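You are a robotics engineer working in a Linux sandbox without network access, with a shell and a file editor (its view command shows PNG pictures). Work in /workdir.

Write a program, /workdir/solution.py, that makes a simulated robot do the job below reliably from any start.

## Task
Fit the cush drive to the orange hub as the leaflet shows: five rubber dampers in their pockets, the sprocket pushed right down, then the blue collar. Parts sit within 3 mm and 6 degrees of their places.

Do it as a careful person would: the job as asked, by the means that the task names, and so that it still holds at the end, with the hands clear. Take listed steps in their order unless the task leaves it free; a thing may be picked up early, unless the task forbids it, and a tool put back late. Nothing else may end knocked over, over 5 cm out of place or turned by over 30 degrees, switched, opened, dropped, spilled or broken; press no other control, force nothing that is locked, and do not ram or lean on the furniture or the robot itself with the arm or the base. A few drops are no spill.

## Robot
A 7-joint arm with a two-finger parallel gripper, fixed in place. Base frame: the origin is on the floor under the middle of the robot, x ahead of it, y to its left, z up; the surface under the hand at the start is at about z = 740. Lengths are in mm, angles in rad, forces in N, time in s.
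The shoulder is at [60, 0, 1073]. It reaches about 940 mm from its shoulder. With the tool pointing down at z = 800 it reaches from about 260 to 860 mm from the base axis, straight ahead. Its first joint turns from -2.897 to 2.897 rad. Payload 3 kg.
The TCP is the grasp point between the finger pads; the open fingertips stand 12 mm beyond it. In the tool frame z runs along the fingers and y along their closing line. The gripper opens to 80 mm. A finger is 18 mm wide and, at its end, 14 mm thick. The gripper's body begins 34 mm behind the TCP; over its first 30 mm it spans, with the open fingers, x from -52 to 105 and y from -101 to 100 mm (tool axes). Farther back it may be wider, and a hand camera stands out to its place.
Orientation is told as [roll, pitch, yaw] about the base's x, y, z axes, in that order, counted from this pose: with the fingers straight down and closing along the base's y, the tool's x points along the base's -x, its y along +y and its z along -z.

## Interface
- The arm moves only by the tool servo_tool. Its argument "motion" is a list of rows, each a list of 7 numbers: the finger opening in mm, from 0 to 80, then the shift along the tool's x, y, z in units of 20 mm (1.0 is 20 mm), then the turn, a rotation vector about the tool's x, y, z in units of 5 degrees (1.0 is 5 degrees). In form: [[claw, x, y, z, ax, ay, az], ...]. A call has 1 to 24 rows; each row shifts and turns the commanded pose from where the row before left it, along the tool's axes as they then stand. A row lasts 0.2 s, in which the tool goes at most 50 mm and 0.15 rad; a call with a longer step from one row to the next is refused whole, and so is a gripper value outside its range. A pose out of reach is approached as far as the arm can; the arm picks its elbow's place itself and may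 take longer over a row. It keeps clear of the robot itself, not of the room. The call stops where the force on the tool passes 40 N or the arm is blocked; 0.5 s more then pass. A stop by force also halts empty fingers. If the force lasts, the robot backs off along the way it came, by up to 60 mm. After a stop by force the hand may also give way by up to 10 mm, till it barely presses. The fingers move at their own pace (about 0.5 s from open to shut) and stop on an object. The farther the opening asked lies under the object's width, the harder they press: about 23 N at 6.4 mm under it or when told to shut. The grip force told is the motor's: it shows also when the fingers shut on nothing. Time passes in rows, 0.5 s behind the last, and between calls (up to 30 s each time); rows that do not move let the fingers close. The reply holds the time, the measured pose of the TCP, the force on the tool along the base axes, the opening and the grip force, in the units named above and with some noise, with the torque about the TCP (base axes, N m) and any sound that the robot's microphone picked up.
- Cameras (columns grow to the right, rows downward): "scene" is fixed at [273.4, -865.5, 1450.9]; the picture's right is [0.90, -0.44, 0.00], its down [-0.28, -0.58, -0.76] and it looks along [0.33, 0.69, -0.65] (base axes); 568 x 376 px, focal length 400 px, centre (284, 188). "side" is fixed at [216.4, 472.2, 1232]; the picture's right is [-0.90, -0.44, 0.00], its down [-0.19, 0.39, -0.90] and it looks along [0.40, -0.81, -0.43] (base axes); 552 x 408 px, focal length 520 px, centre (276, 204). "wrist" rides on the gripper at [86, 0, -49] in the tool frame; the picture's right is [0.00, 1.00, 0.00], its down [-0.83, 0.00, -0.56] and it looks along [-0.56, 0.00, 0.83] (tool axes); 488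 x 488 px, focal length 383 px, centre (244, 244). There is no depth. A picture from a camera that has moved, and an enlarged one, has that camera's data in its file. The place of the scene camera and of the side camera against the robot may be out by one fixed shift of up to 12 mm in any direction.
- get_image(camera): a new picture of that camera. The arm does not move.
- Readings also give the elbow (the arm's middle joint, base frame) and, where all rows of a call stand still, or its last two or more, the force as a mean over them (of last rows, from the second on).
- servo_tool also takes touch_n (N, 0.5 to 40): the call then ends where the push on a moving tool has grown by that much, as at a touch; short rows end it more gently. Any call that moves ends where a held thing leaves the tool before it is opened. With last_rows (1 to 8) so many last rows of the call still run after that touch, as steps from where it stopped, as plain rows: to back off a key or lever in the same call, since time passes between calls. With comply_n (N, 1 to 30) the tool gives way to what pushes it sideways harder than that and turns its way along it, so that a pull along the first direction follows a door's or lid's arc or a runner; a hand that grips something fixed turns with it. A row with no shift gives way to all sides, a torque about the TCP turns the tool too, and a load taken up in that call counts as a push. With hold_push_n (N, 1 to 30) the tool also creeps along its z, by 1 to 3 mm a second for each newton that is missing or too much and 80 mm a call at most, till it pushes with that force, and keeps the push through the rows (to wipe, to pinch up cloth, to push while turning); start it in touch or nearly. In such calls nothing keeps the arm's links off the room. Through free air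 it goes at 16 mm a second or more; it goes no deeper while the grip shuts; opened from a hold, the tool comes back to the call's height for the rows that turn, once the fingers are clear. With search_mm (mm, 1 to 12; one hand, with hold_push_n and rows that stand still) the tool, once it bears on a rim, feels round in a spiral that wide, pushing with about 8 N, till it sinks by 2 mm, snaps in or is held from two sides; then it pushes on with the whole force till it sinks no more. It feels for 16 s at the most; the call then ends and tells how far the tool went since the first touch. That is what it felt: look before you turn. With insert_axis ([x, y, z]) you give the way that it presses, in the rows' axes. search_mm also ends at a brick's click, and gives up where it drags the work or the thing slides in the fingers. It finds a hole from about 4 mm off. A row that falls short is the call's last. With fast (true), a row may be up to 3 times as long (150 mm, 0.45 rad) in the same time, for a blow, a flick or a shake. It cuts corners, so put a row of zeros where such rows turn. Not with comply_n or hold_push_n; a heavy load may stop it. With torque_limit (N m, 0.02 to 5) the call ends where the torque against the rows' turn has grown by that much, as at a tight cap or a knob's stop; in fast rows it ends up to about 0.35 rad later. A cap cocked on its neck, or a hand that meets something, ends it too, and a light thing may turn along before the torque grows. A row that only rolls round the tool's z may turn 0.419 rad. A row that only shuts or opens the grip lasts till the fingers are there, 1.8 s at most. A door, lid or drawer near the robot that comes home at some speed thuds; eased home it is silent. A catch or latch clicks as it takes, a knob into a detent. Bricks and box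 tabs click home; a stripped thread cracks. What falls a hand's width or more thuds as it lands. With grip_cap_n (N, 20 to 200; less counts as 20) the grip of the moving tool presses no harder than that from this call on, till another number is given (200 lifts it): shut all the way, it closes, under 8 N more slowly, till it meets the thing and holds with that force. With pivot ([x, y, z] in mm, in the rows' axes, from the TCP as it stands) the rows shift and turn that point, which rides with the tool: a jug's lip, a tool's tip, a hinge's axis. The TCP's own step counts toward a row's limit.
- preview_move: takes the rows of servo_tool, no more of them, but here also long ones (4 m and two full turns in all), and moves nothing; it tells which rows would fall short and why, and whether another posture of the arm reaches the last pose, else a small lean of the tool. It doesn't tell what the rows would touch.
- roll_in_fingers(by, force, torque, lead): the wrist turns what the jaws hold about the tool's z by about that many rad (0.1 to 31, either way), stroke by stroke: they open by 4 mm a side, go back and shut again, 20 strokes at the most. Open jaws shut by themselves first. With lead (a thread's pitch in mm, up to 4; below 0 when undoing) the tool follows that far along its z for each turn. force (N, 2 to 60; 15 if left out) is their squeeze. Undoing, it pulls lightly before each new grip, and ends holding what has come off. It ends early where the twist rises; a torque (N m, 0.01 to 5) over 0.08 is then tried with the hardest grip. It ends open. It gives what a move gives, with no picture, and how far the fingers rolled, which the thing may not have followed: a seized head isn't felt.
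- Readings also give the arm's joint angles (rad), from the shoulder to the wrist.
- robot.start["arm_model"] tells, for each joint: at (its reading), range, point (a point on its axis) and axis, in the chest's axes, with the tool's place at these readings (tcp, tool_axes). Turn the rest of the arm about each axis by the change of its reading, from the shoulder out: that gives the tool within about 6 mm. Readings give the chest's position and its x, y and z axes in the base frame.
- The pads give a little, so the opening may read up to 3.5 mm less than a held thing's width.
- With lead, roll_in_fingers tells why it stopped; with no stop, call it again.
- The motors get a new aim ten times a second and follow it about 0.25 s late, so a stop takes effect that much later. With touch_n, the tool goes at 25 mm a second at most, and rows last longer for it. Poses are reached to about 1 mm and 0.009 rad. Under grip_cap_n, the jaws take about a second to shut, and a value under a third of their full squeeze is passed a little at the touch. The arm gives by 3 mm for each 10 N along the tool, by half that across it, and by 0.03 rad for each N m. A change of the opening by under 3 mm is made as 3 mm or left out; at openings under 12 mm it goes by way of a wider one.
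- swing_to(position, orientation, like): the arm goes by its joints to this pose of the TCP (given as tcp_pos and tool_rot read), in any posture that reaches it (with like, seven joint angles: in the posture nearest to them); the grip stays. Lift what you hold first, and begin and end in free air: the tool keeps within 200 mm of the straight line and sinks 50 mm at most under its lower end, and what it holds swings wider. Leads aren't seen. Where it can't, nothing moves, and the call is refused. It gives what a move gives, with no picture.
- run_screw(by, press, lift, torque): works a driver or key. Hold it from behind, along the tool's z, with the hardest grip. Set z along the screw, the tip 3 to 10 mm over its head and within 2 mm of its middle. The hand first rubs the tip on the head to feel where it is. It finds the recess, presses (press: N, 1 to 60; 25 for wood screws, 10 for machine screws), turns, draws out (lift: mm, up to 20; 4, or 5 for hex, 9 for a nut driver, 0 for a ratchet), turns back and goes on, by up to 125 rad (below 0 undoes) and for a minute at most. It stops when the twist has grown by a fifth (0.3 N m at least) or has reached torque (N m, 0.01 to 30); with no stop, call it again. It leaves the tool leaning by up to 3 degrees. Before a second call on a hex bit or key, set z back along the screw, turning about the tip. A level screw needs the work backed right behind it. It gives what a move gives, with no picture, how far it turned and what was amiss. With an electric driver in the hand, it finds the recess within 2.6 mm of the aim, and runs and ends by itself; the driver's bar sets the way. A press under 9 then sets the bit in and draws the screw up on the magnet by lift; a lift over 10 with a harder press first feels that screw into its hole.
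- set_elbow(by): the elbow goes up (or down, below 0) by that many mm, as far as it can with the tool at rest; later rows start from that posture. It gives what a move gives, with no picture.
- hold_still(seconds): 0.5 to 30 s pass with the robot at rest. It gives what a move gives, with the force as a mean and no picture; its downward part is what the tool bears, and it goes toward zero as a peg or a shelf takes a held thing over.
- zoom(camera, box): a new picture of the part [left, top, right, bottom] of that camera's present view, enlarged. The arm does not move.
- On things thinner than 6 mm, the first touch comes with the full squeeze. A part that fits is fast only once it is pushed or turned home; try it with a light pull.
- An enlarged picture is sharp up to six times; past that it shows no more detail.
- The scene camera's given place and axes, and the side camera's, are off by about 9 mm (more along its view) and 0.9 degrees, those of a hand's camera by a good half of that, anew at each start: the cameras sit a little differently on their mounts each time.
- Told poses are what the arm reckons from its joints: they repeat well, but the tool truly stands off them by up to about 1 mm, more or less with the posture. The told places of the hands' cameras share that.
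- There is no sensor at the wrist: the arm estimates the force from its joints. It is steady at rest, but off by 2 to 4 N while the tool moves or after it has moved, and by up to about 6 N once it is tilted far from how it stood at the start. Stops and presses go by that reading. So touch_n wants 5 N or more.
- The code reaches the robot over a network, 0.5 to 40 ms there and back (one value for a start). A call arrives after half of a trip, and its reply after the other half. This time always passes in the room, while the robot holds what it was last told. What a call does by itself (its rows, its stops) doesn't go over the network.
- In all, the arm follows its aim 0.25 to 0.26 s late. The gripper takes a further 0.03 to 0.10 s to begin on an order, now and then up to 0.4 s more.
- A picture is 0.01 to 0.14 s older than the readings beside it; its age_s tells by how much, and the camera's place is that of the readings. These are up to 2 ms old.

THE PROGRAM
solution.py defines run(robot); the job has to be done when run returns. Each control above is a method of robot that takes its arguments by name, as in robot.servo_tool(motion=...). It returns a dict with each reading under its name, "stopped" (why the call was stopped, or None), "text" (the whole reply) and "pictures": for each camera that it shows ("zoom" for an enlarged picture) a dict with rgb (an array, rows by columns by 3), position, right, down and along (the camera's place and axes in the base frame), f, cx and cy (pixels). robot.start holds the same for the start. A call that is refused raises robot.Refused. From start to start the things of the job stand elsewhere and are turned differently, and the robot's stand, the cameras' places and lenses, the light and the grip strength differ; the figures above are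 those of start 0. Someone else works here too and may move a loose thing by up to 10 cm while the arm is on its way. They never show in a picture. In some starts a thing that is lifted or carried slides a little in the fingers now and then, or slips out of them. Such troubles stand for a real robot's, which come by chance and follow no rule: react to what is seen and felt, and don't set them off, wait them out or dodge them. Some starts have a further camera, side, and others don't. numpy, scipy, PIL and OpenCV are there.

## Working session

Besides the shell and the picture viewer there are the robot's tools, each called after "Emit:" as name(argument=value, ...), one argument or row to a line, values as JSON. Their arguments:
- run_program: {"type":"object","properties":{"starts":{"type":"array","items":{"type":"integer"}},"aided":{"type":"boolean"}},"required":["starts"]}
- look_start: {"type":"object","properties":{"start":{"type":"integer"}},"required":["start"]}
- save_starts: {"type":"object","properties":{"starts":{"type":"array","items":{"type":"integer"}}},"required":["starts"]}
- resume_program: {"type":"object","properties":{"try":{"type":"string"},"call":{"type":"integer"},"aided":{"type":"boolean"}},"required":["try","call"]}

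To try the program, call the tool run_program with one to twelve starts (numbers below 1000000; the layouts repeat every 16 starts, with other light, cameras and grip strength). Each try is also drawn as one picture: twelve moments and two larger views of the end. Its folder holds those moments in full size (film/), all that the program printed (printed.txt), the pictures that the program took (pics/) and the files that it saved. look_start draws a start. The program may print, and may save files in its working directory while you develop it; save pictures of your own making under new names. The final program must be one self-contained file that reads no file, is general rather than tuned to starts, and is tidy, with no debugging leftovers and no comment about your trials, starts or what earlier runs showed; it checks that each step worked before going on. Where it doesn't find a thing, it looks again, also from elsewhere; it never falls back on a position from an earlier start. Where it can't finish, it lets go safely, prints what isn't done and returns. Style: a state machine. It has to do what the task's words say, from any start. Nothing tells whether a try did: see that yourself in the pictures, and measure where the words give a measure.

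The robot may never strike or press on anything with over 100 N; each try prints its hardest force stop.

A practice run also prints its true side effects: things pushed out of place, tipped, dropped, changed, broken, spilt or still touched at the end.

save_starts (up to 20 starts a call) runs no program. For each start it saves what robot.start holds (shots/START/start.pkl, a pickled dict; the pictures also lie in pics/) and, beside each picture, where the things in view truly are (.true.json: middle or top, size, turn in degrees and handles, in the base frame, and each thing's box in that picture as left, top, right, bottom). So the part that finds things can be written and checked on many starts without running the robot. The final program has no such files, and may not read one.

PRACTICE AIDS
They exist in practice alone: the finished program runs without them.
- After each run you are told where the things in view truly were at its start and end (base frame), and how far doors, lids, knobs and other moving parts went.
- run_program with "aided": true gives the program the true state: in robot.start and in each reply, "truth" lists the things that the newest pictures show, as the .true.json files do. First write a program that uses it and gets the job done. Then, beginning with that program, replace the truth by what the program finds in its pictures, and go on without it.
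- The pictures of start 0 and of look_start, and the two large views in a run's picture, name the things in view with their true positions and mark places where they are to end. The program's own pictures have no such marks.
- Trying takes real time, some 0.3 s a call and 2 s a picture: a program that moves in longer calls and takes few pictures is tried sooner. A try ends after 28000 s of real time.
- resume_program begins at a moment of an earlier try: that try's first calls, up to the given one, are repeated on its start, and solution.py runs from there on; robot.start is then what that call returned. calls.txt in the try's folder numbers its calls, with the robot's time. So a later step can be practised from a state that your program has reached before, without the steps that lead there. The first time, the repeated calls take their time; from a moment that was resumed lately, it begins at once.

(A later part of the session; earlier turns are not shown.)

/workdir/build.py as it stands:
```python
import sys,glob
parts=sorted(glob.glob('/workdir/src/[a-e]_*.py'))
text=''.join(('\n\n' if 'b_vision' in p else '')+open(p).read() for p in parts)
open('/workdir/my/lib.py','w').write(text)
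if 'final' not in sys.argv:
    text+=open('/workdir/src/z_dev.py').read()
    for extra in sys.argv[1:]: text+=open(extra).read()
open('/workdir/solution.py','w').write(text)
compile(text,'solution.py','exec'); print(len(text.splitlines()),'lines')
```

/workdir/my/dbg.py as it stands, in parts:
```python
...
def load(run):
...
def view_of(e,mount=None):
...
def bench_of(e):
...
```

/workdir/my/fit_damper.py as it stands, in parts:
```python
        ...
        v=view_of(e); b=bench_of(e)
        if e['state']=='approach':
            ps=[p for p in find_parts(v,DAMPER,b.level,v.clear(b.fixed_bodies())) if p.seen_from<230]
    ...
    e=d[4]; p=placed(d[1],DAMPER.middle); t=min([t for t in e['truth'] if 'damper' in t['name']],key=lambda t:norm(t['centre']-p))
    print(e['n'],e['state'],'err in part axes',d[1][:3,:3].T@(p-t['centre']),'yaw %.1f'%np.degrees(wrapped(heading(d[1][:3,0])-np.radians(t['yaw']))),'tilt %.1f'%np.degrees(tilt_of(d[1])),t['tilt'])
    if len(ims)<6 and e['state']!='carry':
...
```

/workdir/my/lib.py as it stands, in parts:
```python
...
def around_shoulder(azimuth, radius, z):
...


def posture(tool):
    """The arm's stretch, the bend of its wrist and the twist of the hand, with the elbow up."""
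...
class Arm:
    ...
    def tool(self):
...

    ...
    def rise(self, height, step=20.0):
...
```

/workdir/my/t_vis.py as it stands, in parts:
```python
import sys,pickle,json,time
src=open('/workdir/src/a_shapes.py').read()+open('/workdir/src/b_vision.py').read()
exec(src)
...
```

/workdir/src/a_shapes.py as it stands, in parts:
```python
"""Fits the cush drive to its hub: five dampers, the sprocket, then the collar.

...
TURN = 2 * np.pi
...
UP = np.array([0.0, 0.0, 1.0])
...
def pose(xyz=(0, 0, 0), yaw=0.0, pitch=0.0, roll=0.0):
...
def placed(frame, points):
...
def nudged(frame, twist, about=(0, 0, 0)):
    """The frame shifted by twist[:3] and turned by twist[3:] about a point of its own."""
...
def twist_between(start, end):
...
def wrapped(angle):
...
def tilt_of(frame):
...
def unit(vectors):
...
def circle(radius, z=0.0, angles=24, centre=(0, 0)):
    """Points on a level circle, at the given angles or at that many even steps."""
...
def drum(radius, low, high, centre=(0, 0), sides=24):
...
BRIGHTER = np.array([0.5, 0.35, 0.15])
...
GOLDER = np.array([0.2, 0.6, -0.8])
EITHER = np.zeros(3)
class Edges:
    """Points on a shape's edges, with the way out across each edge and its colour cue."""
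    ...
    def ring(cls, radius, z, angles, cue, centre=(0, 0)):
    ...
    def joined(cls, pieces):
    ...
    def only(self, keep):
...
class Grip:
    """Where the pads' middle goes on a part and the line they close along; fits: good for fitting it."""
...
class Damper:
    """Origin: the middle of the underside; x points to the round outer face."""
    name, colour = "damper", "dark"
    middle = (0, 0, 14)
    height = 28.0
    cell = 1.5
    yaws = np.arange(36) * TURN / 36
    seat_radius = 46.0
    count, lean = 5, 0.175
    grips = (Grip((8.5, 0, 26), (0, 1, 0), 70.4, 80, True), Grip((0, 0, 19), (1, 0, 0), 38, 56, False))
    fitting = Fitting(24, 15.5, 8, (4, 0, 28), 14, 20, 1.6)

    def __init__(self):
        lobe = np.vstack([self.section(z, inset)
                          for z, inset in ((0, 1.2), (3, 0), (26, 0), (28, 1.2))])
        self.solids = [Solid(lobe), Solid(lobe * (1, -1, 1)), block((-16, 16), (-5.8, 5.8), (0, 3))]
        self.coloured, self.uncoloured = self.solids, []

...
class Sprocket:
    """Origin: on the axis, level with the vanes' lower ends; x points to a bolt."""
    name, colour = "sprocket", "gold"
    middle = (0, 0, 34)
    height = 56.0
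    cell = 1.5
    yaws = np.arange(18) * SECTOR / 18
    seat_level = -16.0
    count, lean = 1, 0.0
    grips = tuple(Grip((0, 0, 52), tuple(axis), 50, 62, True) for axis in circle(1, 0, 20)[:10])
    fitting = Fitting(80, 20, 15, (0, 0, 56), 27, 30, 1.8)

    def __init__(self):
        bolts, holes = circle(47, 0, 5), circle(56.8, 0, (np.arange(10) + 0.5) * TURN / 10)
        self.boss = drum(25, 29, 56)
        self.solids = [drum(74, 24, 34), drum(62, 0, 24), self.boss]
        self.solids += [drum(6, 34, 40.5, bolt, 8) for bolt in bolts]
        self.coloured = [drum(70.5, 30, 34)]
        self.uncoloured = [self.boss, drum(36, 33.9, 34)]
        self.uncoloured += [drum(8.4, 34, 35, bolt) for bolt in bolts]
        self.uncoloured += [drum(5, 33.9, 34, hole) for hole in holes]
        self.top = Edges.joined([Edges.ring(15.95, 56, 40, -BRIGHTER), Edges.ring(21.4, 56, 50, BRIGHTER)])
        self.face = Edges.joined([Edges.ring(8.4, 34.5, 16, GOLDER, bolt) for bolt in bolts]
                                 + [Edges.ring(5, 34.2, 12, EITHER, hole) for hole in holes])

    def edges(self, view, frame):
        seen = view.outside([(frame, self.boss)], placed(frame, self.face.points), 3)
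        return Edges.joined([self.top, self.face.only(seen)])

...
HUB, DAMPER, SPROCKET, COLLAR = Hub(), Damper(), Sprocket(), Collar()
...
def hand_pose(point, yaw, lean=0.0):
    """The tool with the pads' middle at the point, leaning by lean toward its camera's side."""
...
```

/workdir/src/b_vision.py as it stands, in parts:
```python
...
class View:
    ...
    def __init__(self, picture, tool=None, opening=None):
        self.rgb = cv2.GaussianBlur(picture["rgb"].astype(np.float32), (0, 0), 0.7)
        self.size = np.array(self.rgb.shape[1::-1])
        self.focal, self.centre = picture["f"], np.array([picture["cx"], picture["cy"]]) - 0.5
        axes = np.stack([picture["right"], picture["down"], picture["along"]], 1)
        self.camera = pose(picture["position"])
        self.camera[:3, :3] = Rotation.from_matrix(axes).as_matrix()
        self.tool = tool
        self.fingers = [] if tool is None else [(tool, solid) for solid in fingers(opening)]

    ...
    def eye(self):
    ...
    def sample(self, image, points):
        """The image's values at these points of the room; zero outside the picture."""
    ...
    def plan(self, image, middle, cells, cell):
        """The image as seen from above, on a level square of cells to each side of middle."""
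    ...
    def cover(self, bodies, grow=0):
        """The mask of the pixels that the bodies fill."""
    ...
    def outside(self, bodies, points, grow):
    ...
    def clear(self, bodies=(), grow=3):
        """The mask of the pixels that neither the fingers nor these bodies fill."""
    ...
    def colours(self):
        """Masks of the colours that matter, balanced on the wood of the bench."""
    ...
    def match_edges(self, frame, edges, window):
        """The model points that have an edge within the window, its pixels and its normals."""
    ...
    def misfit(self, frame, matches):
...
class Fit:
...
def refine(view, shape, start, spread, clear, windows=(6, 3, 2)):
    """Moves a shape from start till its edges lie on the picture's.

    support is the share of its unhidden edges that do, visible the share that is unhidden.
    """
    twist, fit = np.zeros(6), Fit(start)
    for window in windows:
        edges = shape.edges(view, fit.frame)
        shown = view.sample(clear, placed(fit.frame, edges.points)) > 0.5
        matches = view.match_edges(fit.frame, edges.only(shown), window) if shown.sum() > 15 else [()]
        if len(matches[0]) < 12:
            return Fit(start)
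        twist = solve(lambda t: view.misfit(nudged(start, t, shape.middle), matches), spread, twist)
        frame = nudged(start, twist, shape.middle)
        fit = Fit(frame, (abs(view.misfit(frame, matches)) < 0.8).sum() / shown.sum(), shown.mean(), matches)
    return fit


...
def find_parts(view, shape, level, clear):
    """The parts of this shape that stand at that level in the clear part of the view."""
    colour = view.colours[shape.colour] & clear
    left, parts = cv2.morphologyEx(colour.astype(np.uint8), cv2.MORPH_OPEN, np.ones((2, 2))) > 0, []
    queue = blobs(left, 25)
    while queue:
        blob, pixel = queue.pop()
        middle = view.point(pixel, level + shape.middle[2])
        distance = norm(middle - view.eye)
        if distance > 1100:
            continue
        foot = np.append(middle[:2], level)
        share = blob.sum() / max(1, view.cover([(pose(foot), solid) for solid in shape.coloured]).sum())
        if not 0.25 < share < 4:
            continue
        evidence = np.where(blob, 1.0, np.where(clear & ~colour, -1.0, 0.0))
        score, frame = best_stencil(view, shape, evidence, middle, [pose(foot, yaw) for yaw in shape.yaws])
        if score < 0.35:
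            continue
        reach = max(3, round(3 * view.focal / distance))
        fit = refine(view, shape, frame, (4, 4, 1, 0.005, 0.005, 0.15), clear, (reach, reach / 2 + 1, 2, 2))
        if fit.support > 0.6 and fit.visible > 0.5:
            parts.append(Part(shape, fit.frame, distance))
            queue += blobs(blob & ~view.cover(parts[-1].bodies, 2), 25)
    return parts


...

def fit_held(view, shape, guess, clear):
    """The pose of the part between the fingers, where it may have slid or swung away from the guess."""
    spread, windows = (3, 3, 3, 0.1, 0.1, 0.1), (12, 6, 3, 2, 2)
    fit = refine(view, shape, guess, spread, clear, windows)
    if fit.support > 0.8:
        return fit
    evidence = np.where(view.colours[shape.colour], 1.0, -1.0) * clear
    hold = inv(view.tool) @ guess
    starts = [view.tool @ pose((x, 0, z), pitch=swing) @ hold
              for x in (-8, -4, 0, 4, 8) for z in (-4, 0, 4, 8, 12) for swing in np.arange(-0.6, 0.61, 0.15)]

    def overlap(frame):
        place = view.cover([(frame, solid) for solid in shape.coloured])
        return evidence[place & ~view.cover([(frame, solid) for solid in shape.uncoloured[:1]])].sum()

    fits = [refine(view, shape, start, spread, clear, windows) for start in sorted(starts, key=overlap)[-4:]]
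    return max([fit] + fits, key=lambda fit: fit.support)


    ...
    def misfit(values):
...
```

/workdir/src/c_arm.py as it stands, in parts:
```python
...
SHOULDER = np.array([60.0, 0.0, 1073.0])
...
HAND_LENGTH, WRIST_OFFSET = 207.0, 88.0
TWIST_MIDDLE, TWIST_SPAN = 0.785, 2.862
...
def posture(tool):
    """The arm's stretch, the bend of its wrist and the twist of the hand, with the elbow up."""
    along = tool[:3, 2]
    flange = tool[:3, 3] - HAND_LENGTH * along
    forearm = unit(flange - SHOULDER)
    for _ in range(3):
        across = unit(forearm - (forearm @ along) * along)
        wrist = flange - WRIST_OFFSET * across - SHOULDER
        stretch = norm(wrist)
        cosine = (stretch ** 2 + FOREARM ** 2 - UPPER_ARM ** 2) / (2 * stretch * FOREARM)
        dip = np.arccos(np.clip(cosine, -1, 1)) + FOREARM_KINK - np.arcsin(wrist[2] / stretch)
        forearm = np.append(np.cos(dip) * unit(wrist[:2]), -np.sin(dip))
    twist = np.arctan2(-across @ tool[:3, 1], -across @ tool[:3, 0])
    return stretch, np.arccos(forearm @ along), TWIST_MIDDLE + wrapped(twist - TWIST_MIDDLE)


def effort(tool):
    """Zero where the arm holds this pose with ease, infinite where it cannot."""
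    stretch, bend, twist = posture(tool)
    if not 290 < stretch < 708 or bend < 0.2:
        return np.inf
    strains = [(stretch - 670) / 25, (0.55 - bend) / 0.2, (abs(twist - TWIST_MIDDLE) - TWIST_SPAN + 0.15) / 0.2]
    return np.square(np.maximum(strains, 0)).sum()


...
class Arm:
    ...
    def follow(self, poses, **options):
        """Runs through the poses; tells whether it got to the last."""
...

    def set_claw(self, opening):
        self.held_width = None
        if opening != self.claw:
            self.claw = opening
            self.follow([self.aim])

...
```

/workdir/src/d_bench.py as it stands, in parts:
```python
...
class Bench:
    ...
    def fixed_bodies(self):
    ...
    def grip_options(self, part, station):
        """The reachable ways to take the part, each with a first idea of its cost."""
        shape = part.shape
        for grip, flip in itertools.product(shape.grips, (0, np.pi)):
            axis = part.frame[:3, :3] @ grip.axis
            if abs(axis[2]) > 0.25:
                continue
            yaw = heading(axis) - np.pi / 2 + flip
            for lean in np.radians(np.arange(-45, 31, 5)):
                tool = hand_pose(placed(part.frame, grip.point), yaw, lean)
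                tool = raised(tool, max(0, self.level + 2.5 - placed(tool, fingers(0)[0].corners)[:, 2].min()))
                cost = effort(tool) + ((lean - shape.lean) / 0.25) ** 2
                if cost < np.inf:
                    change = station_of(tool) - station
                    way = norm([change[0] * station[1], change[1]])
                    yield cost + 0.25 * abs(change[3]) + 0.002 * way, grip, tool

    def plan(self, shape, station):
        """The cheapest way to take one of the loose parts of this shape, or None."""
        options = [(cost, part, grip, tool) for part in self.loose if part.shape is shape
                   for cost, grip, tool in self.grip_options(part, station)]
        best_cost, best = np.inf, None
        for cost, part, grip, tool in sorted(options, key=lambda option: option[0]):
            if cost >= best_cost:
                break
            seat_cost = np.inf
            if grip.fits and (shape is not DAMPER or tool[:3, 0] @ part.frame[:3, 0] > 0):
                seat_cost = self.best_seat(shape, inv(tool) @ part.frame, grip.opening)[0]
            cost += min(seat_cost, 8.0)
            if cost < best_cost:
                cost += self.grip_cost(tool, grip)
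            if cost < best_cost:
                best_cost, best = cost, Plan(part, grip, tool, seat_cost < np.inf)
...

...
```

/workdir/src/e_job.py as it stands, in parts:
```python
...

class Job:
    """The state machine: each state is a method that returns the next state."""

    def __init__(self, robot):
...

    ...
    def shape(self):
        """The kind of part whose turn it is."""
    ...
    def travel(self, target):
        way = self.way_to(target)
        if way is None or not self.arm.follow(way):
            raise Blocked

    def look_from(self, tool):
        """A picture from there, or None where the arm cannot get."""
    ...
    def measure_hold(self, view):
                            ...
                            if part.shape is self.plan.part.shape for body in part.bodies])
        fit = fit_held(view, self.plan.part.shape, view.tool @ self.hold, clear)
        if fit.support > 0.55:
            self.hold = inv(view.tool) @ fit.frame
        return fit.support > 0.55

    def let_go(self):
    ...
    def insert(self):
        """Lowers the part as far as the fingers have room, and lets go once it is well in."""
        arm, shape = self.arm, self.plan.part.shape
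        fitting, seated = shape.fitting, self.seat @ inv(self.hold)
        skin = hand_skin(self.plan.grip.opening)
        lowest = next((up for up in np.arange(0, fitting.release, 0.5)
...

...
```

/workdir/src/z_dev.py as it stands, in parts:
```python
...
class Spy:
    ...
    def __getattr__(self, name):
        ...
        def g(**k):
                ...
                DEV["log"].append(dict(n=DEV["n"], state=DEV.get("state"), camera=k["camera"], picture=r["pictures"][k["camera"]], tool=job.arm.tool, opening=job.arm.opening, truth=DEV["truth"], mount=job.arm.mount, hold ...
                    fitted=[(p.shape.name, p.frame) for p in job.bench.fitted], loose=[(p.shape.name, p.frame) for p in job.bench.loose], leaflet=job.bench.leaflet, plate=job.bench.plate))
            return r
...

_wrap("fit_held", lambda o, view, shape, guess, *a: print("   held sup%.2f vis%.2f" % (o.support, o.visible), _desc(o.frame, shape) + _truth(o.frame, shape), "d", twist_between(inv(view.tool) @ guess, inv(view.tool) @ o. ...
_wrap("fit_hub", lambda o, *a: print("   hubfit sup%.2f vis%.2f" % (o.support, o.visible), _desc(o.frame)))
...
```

View /workdir/my/a.png

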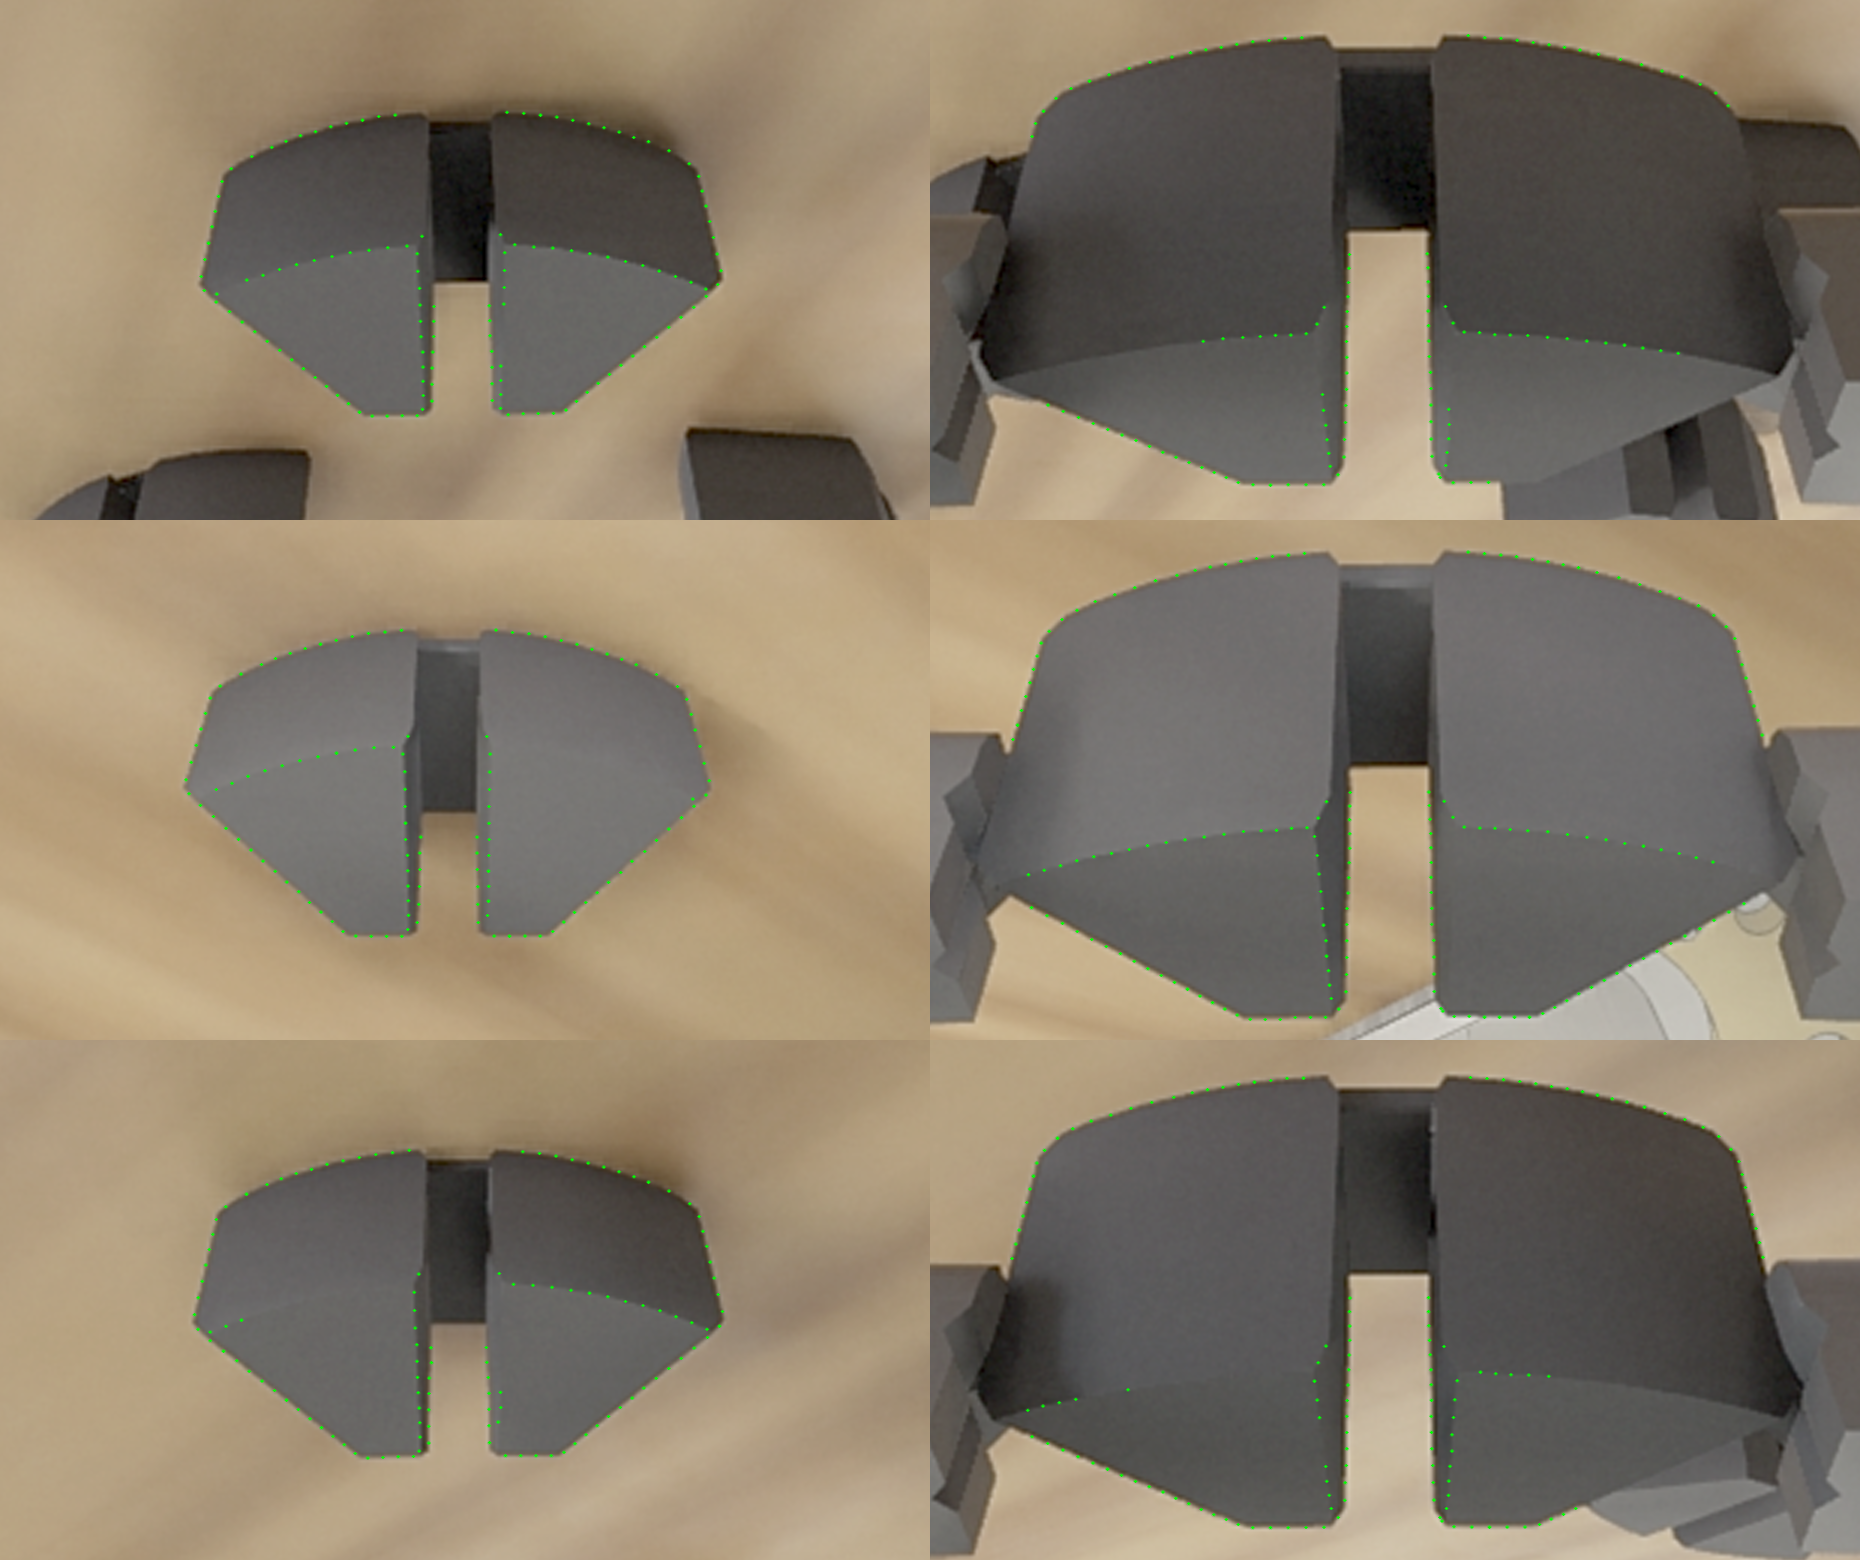

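```bash
cd /workdir; cat > my/fit_spr.py <<'E'
import sys; sys.path.insert(0,'/workdir/my')
from dbg import *
from scipy.optimize import least_squares
names='r1 z1 r2 z2 rb rw zw rh rr zh rc zc'.split()
P0=np.array([15.95,56,21.4,56,47,8.4,34.5,56.8,5,34.2,10.3,56.])
def edges(P):
    b,h=circle(P[4],0,5),circle(P[7],0,(np.arange(10)+.5)*TURN/10)
    l=[Edges.ring(P[0],P[1],40,-BRIGHTER),Edges.ring(P[2],P[3],50,BRIGHTER),Edges.ring(P[10],P[11],24,BRIGHTER)]+[Edges.ring(P[5],P[6],16,GOLDER,x) for x in b]+[Edges.ring(P[8],P[9],16,EITHER,x) for x in h]
    return Edges.joined(l),np.concatenate([[min(k,3) if k<8 else 4]*len(x.points) for k,x in enumerate(l)])
data=[]
for run in sys.argv[1:]:
  for e in load(run):
    if e['camera']!='wrist': continue
    v=view_of(e); b=bench_of(e)
    if len(e['fitted'])==5 and e['state'] in('grasp','carry'):
        data.append([v,fit_held(v,SPROCKET,v.tool@e['hold'],v.clear()).frame,True,e])
    elif len(e['fitted'])==5 and e['state']=='approach':
        for p in find_parts(v,SPROCKET,b.level,v.clear(b.fixed_bodies())): data.append([v,p.frame,False,e])
print(len(data)); P=P0.copy()
for w in (3,2,2):
    E,grp=edges(P); ms=[]
    for v,fr,_,e in data:
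        W=placed(fr,E.points); ok=(v.sample(v.clear(),W)>.5)&((grp<3)|v.outside([(fr,SPROCKET.boss)]+[(fr,drum(5.5,36,40.5,b,8)) for b in circle(47,0,5)],W,2))
        pts,px,nr=v.match_edges(fr,E.only(ok),w); ms.append((np.array([np.argmin(norm(E.points-p,axis=1)) for p in pts]),px,nr))
    def res(x,split=False):
        Q=x[:len(P)]; pts=edges(Q)[0].points; r=[]
        for k,(d,(i,px,nr)) in enumerate(zip(data,ms)):
            fr=nudged(d[1],x[len(P)+6*k:len(P)+6*k+6],SPROCKET.middle); r.append(d[0].misfit(fr,(pts[i],px,nr)))
            if not d[2] and not split: r.append(np.array([(fr[2,3]-(d[3]['hub'][2,3]-84))/.3*.5,fr[2,0]/.002*.5,fr[2,1]/.002*.5]))
        if not split: r.append((Q-P0)/np.array([.3,.3,.3,.02,.02,.3,.5,.3,.3,.3,.3,.3])*.3)
        return np.concatenate(r)
    o=least_squares(res,np.r_[P,np.zeros(6*len(data))],loss='soft_l1',f_scale=.3,x_scale=np.r_[np.ones(len(P)),np.tile([1,1,1,.02,.02,.02],len(data))],max_nfev=15)
    P=o.x[:len(P)]; r=res(o.x,True); g=np.concatenate([grp[m[0]] for m in ms])
    for k,d in enumerate(data): d[1]=nudged(d[1],o.x[len(P)+6*k:len(P)+6*k+6],SPROCKET.middle)
    print(dict(zip(names,P.round(2).tolist())),[(int((g==k).sum()),round(float(np.median(abs(r[g==k]))),2),round(float((abs(r[g==k])<.8).mean()),2)) for k in range(5)])
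for d in data:
    e=d[3]; p=placed(d[1],(0,0,28)); t=[t for t in e['truth'] if 'sprocket' in t['name']][0]
    print(e['n'],e['state'],e['tool'][:3,:3].T@(p-t['centre']),'tilt %.1f'%np.degrees(tilt_of(d[1])),t['tilt'])
E
python3 my/fit_spr.py 9
cat > my/t_elbow.py <<'E'

def run(robot):
    job = Job(robot); arm = job.arm
    def show(tag):
        r = arm.reading; print(tag, r["t"], r["tcp_pos"], r["joint angles"], r["elbow"], r["stopped"], np.round(posture(arm.tool), 2).tolist())
    show("start")
    for az, r, z, yaw, lean in ((0.2, 600, 950, 0, 0), (0.2, 600, 950, 4.0, 0.17), (-0.4, 700, 950, 2.0, 0), (-0.4, 700, 950, -2.3, 0.17), (0.4, 500, 950, 0, 0.17), (0.4, 800, 950, 0.5, 0.3), (-0.3, 500, 950, 1.0, 0.1)):
        job.travel(hand_pose(around_shoulder(az, r, z), az + yaw, lean)); show("moved")
        arm.reading = robot.set_elbow(by=200); show("  elbow"); print(arm.reading["text"][:150])
        arm.rise(-10); show("  again")
E
python3 build.py my/t_elbow.py
```

```text
9
{'r1': 15.93, 'z1': 55.99, 'r2': 21.4, 'z2': 55.99, 'rb': 46.98, 'rw': 8.59, 'zw': 35.13, 'rh': 56.99, 'rr': 5.0, 'zh': 34.73, 'rc': 10.24, 'zc': 55.95} [(300, 0.1, 0.95), (348, 0.1, 0.96), (186, 0.14, 0.92), (316, 0.26, 0.9), (892, 0.21, 0.93)]
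{'r1': 15.93, 'z1': 55.99, 'r2': 21.4, 'z2': 55.99, 'rb': 46.98, 'rw': 8.6, 'zw': 35.17, 'rh': 56.98, 'rr': 5.0, 'zh': 34.75, 'rc': 10.24, 'zc': 55.95} [(295, 0.09, 0.97), (351, 0.08, 0.97), (179, 0.13, 0.96), (325, 0.27, 0.91), (888, 0.2, 0.95)]
{'r1': 15.93, 'z1': 56.0, 'r2': 21.4, 'z2': 55.99, 'rb': 46.98, 'rw': 8.6, 'zw': 35.18, 'rh': 56.98, 'rr': 5.0, 'zh': 34.75, 'rc': 10.24, 'zc': 55.95} [(299, 0.09, 0.96), (351, 0.08, 0.97), (181, 0.13, 0.94), (320, 0.27, 0.93), (888, 0.2, 0.95)]
171 approach [-0.33 -0.05 -0.56] tilt 0.0 0
177 grasp [-0.05  0.13 -0.34] tilt 0.1 0
179 carry [ 0.26 -0.06 -0.5 ] tilt 0.5 0
188 approach [-0.13  0.65 -0.21] tilt 0.1 0
194 grasp [ 8.59  0.32 -1.51] tilt 15.2 0
196 carry [11.95 -1.67 -4.42] tilt 16.0 0
205 approach [-0.96  0.13 -0.75] tilt 0.1 0
211 grasp [-0.22 -0.06 -0.72] tilt 0.5 0
213 carry [ 0.11  0.38 -0.95] tilt 0.1 0
1433 lines
```

Emit:
run_program(
  starts=[0],
)

```text
start 0: the program ran to its end; ended at 41 s after 23 calls; force stops 0; side effects: none; picture: runs/010_start0/film.png
truly, at the start (base frame, mm): rubber damper middle [515.0, -94.0, 754.0], turned -168.0 degrees; rubber damper middle [616.0, -54.0, 754.0], turned 144.0 degrees; rubber damper middle [562.0, 58.0, 754.0], turned 48.0 degrees; rubber damper middle [664.0, 41.0, 754.0], turned 25.0 degrees; rubber damper middle [733.0, -80.0, 754.0], turned 129.0 degrees; sprocket flange middle [567.0, -418.0, 768.0], turned -165.0 degrees; axle collar middle [577.0, -563.0, 749.0], turned -63.0 degrees
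truly, at the end (base frame, mm): rubber damper middle [515.0, -94.0, 754.0], turned -168.0 degrees; rubber damper middle [616.0, -54.0, 754.0], turned 144.0 degrees; rubber damper middle [562.0, 58.0, 754.0], turned 48.0 degrees; rubber damper middle [664.0, 41.0, 754.0], turned 25.0 degrees; rubber damper middle [733.0, -80.0, 754.0], turned 129.0 degrees; sprocket flange middle [567.0, -418.0, 768.0], turned -165.0 degrees; axle collar middle [577.0, -563.0, 749.0], turned -63.0 degrees; leaflet middle [938.0, -316.0, 873.0], turned -92.0 degrees
17.4
tcp_pos: [703.7, -272.3, 952.7]
tool_rot: [-0.004, 0.002, 1.595]
contact_force: [0.5, 0.4, 1.3]
wrist_torque: [-0.03, 0.26, -0.08]
opening: 79
  again 18.1 [704.1, -272.3, 943.3] [-0.597, 0.6, 0.241, 1.56, -0.161, 0.997, -1.906] [272.9, -121.0, 1288.2] None [614.8, 0.99, 2.0]
moved 21.9 [705.8, -272.5, 953.3] [-0.892, 0.808, 0.756, 1.361, -0.658, 1.339, -3.646] [273.1, -174.0, 1247.9] None [644.32, 1.21, 3.9]
  elbow 22.7 [705.7, -272.4, 952.8] [-0.888, 0.81, 0.754, 1.358, -0.654, 1.344, -3.644] [274.0, -174.0, 1247.0] None [644.75, 1.21, 3.9]
t: 22.7
tcp_pos: [705.7, -272.4, 952.8]
tool_rot: [0.002, -0.175, -2.698]
contact_force: [0.3, 0.1, 0.8]
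wrist_torque: [0.09, 0.01, -0.08]
opening: 79
  again 23.4 [705.9, -272.2, 942.2] [-0.887, 0.82, 0.747, 1.367, -0.66, 1.326, -3.639] [275.0, -176.1, 1244.0] None [643.83, 1.2, 3.9]
moved 30.2 [519.7, 194.6, 953.4] [-0.403, -0.042, 0.808, 2.498, 0.058, 0.503, -0.04] [124.1, 38.0, 1391.1] None [383.58, 0.5, -0.01]
  elbow 31.0 [519.6, 194.5, 953.1] [-0.403, -0.04, 0.808, 2.498, 0.058, 0.503, -0.045] [123.9, 37.0, 1391.0] None [383.82, 0.5, 0.0]
t: 31.0
tcp_pos: [519.6, 194.5, 953.1]
tool_rot: [0.0, -0.169, 0.403]
contact_force: [0.0, 0.6, 0.3]
wrist_torque: [-0.05, -0.04, -0.1]
opening: 79.9

  again 31.7 [519.4, 194.5, 943.5] [-0.405, -0.01, 0.808, 2.503, 0.016, 0.476, -0.014] [132.9, 34.1, 1390.0] None [382.02, 0.48, 0.0]
moved 33.8 [796.5, 310.4, 952.5] [-0.066, 0.918, 0.667, 1.241, -0.454, 0.885, -0.33] [352.9, 31.9, 1212.9] None [664.8, 0.84, 0.64]
  elbow 35.0 [796.0, 311.3, 953.0] [0.105, 0.834, 0.393, 1.262, -0.169, 0.834, -0.459] [340.0, 61.1, 1228.9] None [663.71, 0.83, 0.64]
t: 35.0
tcp_pos: [796.0, 311.3, 953.0]
tool_rot: [0.005, -0.302, 0.895]
contact_force: [0.9, 0.3, -1.1]
wrist_torque: [0.05, 0.03, -0.11]
opening: 79.
  again 35.7 [796.1, 311.2, 942.8] [0.106, 0.846, 0.389, 1.265, -0.175, 0.817, -0.457] [342.1, 61.9, 1225.1] None [663.15, 0.82, 0.64]
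moved 39.4 [538.0, -148.5, 951.9] [-0.569, 0.014, 0.25, 2.407, 0.143, 0.674, -1.134] [142.1, -28.2, 1387.9] None [410.48, 0.68, 1.13]
  elbow 40.2 [538.4, -148.4, 952.1] [-0.569, 0.016, 0.25, 2.403, 0.14, 0.677, -1.131] [142.1, -28.2, 1387.9] None [410.96, 0.68, 1.13]
t: 40.2
tcp_pos: [538.4, -148.4, 952.1]
tool_rot: [0.003, -0.103, 0.705]
contact_force: [0.7, 0.4, -0.7]
wrist_torque: [-0.04, 0.06, -0.03]
opening: 7
  again 40.9 [538.7, -148.5, 942.4] [-0.567, 0.035, 0.25, 2.41, 0.134, 0.651, -1.129] [148.0, -32.0, 1385.9] None [409.51, 0.65, 1.13]
```

```bash
cd /workdir; grep -E "^(start|moved|  elbow|  again)" runs/010_start0/printed.txt | cut -c1-200
```

```text
start 0.0 [453.4, 59.0, 1133.5] [0.12, -0.503, 0.024, 2.412, 0.012, 1.232, 0.136] [-20.0, -7.8, 1390.1] None [408.88, 1.23, -0.15]
moved 2.0 [647.6, 119.4, 953.5] [0.152, 0.293, 0.051, 1.997, -0.021, 0.859, 0.012] [226.9, 29.9, 1352.2] None [520.57, 0.86, 0.0]
  elbow 2.8 [647.6, 119.5, 952.8] [0.152, 0.291, 0.051, 2.004, -0.017, 0.85, 0.012] [226.9, 29.9, 1352.2] None [519.38, 0.85, 0.0]
  again 3.5 [647.8, 119.6, 942.7] [0.152, 0.307, 0.051, 2.007, -0.019, 0.829, 0.014] [232.1, 31.1, 1349.1] None [518.43, 0.83, 0.0]
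moved 10.6 [648.2, 119.5, 952.2] [-0.497, 0.483, 0.815, 1.874, -0.522, 1.112, -3.643] [262.1, -40.9, 1326.0] None [544.91, 1.02, 3.89]
  elbow 11.4 [648.2, 119.5, 952.2] [-0.496, 0.483, 0.815, 1.874, -0.522, 1.112, -3.643] [262.1, -40.9, 1326.0] None [544.91, 1.02, 3.89]
  again 12.1 [648.2, 119.8, 942.2] [-0.489, 0.499, 0.805, 1.88, -0.536, 1.094, -3.632] [265.8, -42.0, 1323.1] None [543.37, 1.0, 3.88]
moved 16.6 [703.6, -271.9, 952.5] [-0.599, 0.59, 0.244, 1.552, -0.157, 1.018, -1.906] [271.0, -119.9, 1291.2] None [616.36, 1.01, 2.0]
  elbow 17.4 [703.7, -272.3, 952.7] [-0.599, 0.588, 0.244, 1.553, -0.157, 1.014, -1.908] [271.0, -119.9, 1291.2] None [616.08, 1.01, 2.0]
  again 18.1 [704.1, -272.3, 943.3] [-0.597, 0.6, 0.241, 1.56, -0.161, 0.997, -1.906] [272.9, -121.0, 1288.2] None [614.8, 0.99, 2.0]
moved 21.9 [705.8, -272.5, 953.3] [-0.892, 0.808, 0.756, 1.361, -0.658, 1.339, -3.646] [273.1, -174.0, 1247.9] None [644.32, 1.21, 3.9]
  elbow 22.7 [705.7, -272.4, 952.8] [-0.888, 0.81, 0.754, 1.358, -0.654, 1.344, -3.644] [274.0, -174.0, 1247.0] None [644.75, 1.21, 3.9]
  again 23.4 [705.9, -272.2, 942.2] [-0.887, 0.82, 0.747, 1.367, -0.66, 1.326, -3.639] [275.0, -176.1, 1244.0] None [643.83, 1.2, 3.9]
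moved 30.2 [519.7, 194.6, 953.4] [-0.403, -0.042, 0.808, 2.498, 0.058, 0.503, -0.04] [124.1, 38.0, 1391.1] None [383.58, 0.5, -0.01]
  elbow 31.0 [519.6, 194.5, 953.1] [-0.403, -0.04, 0.808, 2.498, 0.058, 0.503, -0.045] [123.9, 37.0, 1391.0] None [383.82, 0.5, 0.0]
  again 31.7 [519.4, 194.5, 943.5] [-0.405, -0.01, 0.808, 2.503, 0.016, 0.476, -0.014] [132.9, 34.1, 1390.0] None [382.02, 0.48, 0.0]
moved 33.8 [796.5, 310.4, 952.5] [-0.066, 0.918, 0.667, 1.241, -0.454, 0.885, -0.33] [352.9, 31.9, 1212.9] None [664.8, 0.84, 0.64]
  elbow 35.0 [796.0, 311.3, 953.0] [0.105, 0.834, 0.393, 1.262, -0.169, 0.834, -0.459] [340.0, 61.1, 1228.9] None [663.71, 0.83, 0.64]
  again 35.7 [796.1, 311.2, 942.8] [0.106, 0.846, 0.389, 1.265, -0.175, 0.817, -0.457] [342.1, 61.9, 1225.1] None [663.15, 0.82, 0.64]
moved 39.4 [538.0, -148.5, 951.9] [-0.569, 0.014, 0.25, 2.407, 0.143, 0.674, -1.134] [142.1, -28.2, 1387.9] None [410.48, 0.68, 1.13]
  elbow 40.2 [538.4, -148.4, 952.1] [-0.569, 0.016, 0.25, 2.403, 0.14, 0.677, -1.131] [142.1, -28.2, 1387.9] None [410.96, 0.68, 1.13]
  again 40.9 [538.7, -148.5, 942.4] [-0.567, 0.035, 0.25, 2.41, 0.134, 0.651, -1.129] [148.0, -32.0, 1385.9] None [409.51, 0.65, 1.13]
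```

```bash
cd /workdir; cat > my/ed.py <<'E'
def sub(f,*pairs):
    p='/workdir/src/'+f if '/' not in f else f; s=open(p).read()
    for a,b in zip(pairs[::2],pairs[1::2]):
        assert s.count(a)==1,(s.count(a),a)
        s=s.replace(a,b)
    open(p,'w').write(s)
E
python3 - <<'E'
import sys; sys.path.insert(0,'/workdir/my')
from ed import sub
sub('a_shapes.py',
'''bolts, holes = circle(47, 0, 5), circle(56.8, 0, (np.arange(10) + 0.5) * TURN / 10)''','''bolts, holes = circle(47, 0, 5), circle(57, 0, (np.arange(10) + 0.5) * TURN / 10)''',
'''        self.top = Edges.joined([Edges.ring(15.95, 56, 40, -BRIGHTER), Edges.ring(21.4, 56, 50, BRIGHTER)])
        self.face = Edges.joined([Edges.ring(8.4, 34.5, 16, GOLDER, bolt) for bolt in bolts]
                                 + [Edges.ring(5, 34.2, 12, EITHER, hole) for hole in holes])
''','''        self.top = Edges.joined([Edges.ring(10.25, 56, 24, BRIGHTER), Edges.ring(15.93, 56, 40, -BRIGHTER),
                                 Edges.ring(21.4, 56, 50, BRIGHTER)])
        self.face = Edges.joined([Edges.ring(8.6, 35.2, 16, GOLDER, bolt) for bolt in bolts]
                                 + [Edges.ring(5, 34.75, 12, EITHER, hole) for hole in holes])
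''',
'''        seen = view.outside([(frame, self.boss)], placed(frame, self.face.points), 3)
''','''        standing = [(frame, solid) for solid in [self.boss] + self.heads]
        seen = view.outside(standing, placed(frame, self.face.points), 2)
''',
'''        self.solids = [drum(74, 24, 34), drum(62, 0, 24), self.boss]
        self.solids += [drum(6, 34, 40.5, bolt, 8) for bolt in bolts]
''','''        self.heads = [drum(5.5, 36, 41, bolt, 8) for bolt in bolts]
        self.solids = [drum(74, 24, 35), drum(62, 0, 24), self.boss] + self.heads
''',
'seat_level = -16.0','seat_level = -15.3',
'''    count, lean = 5, 0.175
''','''    count, lean, softness = 5, 0.175, 0.62
''',
'''    count, lean = 1, 0.0
    grips = tuple(Grip((0, 0, 52)''','''    count, lean, softness = 1, 0.0, 0.0
    grips = tuple(Grip((0, 0, 52.5)''',
'''    count, lean = 1, 0.0
''','''    count, lean, softness = 1, 0.0, 0.0
''')
sub('b_vision.py',
'''        fit = Fit(frame, (abs(view.misfit(frame, matches)) < 0.8).sum() / shown.sum(), shown.mean(), matches)
''','''        close = abs(view.misfit(frame, matches)) < max(0.8, 0.27 * view.focal / norm(frame[:3, 3] - view.eye))
        fit = Fit(frame, close.sum() / shown.sum(), shown.mean(), matches)
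''',
'''        fit = refine(view, shape, frame, (4, 4, 1, 0.005, 0.005, 0.15), clear, (reach, reach / 2 + 1, 2, 2))
''','''        spread = (4, 4, 1, 0.005, 0.005, 0.15 if len(shape.yaws) > 1 else 1e-4)
        fit = refine(view, shape, frame, spread, clear, (reach, reach / 2 + 1, 2, 2))
''',
'''        if distance > 1100:''','''        if distance > 850:''',
'''def fit_held(view, shape, guess, clear):
    """The pose of the part between the fingers, where it may have slid or swung away from the guess."""
    spread, windows = (3, 3, 3, 0.1, 0.1, 0.1), (12, 6, 3, 2, 2)
    fit = refine(view, shape, guess, spread, clear, windows)
    if fit.support > 0.8:
        return fit
    evidence = np.where(view.colours[shape.colour], 1.0, -1.0) * clear
    hold = inv(view.tool) @ guess
    starts = [view.tool @ pose((x, 0, z), pitch=swing) @ hold
              for x in (-8, -4, 0, 4, 8) for z in (-4, 0, 4, 8, 12) for swing in np.arange(-0.6, 0.61, 0.15)]

    def overlap(frame):
        place = view.cover([(frame, solid) for solid in shape.coloured])
        return evidence[place & ~view.cover([(frame, solid) for solid in shape.uncoloured[:1]])].sum()

    fits = [refine(view, shape, start, spread, clear, windows) for start in sorted(starts, key=overlap)[-4:]]
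    return max([fit] + fits, key=lambda fit: fit.support)
''','''def fit_held(view, shape, grip, hold, clear):
    """The part between the fingers, which squeeze it, and in which it may have slid or swung from its hold."""
    squeeze = np.eye(4)
    squeeze[:3, :3] -= np.outer(grip.axis, grip.axis) * shape.softness * (1 - view.opening / grip.width)
    spread, windows = (3, 3, 3, 0.1, 0.1, 0.1 if len(shape.yaws) > 1 else 1e-4), (12, 6, 3, 2, 2)
    evidence = np.where(view.colours[shape.colour], 1.0, -1.0) * clear

    def overlap(frame):
        place = view.cover([(frame, solid) for solid in shape.coloured])
        return evidence[place & ~view.cover([(frame, solid) for solid in shape.uncoloured[:1]])].sum()

    fit = refine(view, shape, view.tool @ hold @ squeeze, spread, clear, windows)
    if fit.support < 0.85:
        slips = itertools.product(range(-8, 9, 4), range(-4, 13, 4), np.arange(-0.6, 0.61, 0.15))
        starts = [view.tool @ pose((x, 0, z), pitch=swing) @ hold @ squeeze for x, z, swing in slips]
        fits = [refine(view, shape, start, spread, clear, windows) for start in sorted(starts, key=overlap)[-4:]]
        fit = max([fit] + fits, key=lambda fit: fit.support)
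    return Fit(fit.frame @ inv(squeeze), fit.support, fit.visible)
''',
'''        self.tool = tool
''','''        self.tool, self.opening = tool, opening
''')
sub('c_arm.py',
'''    """The arm's stretch, the bend of its wrist and the twist of the hand, with the elbow up."""''',
'''    """The arm's stretch, the downward bend of its wrist and the twist of the hand, with the elbow up."""''',
'''    return stretch, np.arccos(forearm @ along), TWIST_MIDDLE + wrapped(twist - TWIST_MIDDLE)
''','''    bend = np.arcsin(along @ np.append(-np.sin(dip) * unit(wrist[:2]), -np.cos(dip)))
    return stretch, bend, TWIST_MIDDLE + wrapped(twist - TWIST_MIDDLE)
''',
'''(0.55 - bend) / 0.2,''','''(0.5 - bend) / 0.15,''',
'''    def set_claw(self''','''    def raise_elbow(self):
        """Turning the hand far swings the elbow out; this brings it back over the line to the wrist."""
        elbow = np.array(self.reading["elbow"]) - SHOULDER
        flange = placed(self.tool, (0, 0, -HAND_LENGTH)) - SHOULDER
        twist = self.reading["joint angles"][6] + TWIST_MIDDLE
        if abs(elbow @ unit(np.cross(UP, flange))) > 70 and abs(twist) < TWIST_SPAN - 0.3:
            self.reading = self.robot.set_elbow(by=150)

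    def set_claw(self''')
sub('d_bench.py',
'''            if grip.fits and (shape is not DAMPER or tool[:3, 0] @ part.frame[:3, 0] > 0):
''','''            if grip.fits and (shape is not DAMPER or tool[:3, 0] @ part.frame[:3, 0] > 0.92):
''',
'''                    yield cost + 0.25 * abs(change[3]) + 0.002 * way, grip, tool
''','''                    turn = abs(change[3])
                    yield cost + 0.25 * turn + 0.002 * way + 0.3 * (turn > 0.1), grip, tool
''')
sub('e_job.py',
'''        fit = fit_held(view, self.plan.part.shape, view.tool @ self.hold, clear)
        if fit.support > 0.55:
            self.hold = inv(view.tool) @ fit.frame
        return fit.support > 0.55
''','''        fit = fit_held(view, self.plan.part.shape, self.plan.grip, self.hold, clear)
        if fit.support > 0.7:
            self.hold = inv(view.tool) @ fit.frame
        return fit.support > 0.7
''',
'''        if way is None or not self.arm.follow(way):
            raise Blocked
''','''        if way is None or not self.arm.follow(way):
            raise Blocked
        self.arm.raise_elbow()
''',
'''        fitting, seated = shape.fitting, self.seat @ inv(self.hold)
''','''        x, y, yaw = FEEL_OFFSETS[self.tries["insert"] % len(FEEL_OFFSETS)]
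        self.tries["insert"] += 1
        fitting, seated = shape.fitting, self.seat @ pose((x, y, 0), yaw) @ inv(self.hold)
''',
'''

class Job:''','''# Where a part is tried about its seat, in turn, if it does not go in: x, y and yaw.
FEEL_OFFSETS = ((0, 0, 0), (0, 0, 0), (-1.2, 0, 0), (1.2, 0, 0), (0, 1.2, 0.02), (0, -1.2, -0.02))


class Job:''')
sub('z_dev.py','lambda o, view, shape, guess, *a:','lambda o, view, shape, grip, hold, *a:','twist_between(inv(view.tool) @ guess, inv','twist_between(hold, inv',
'''plate=job.bench.plate))''','''plate=job.bench.plate, grip=job.plan and (job.plan.part.shape.name, job.plan.part.shape.grips.index(job.plan.grip))))''')
E
python3 build.py
```

```text
1443 lines
```

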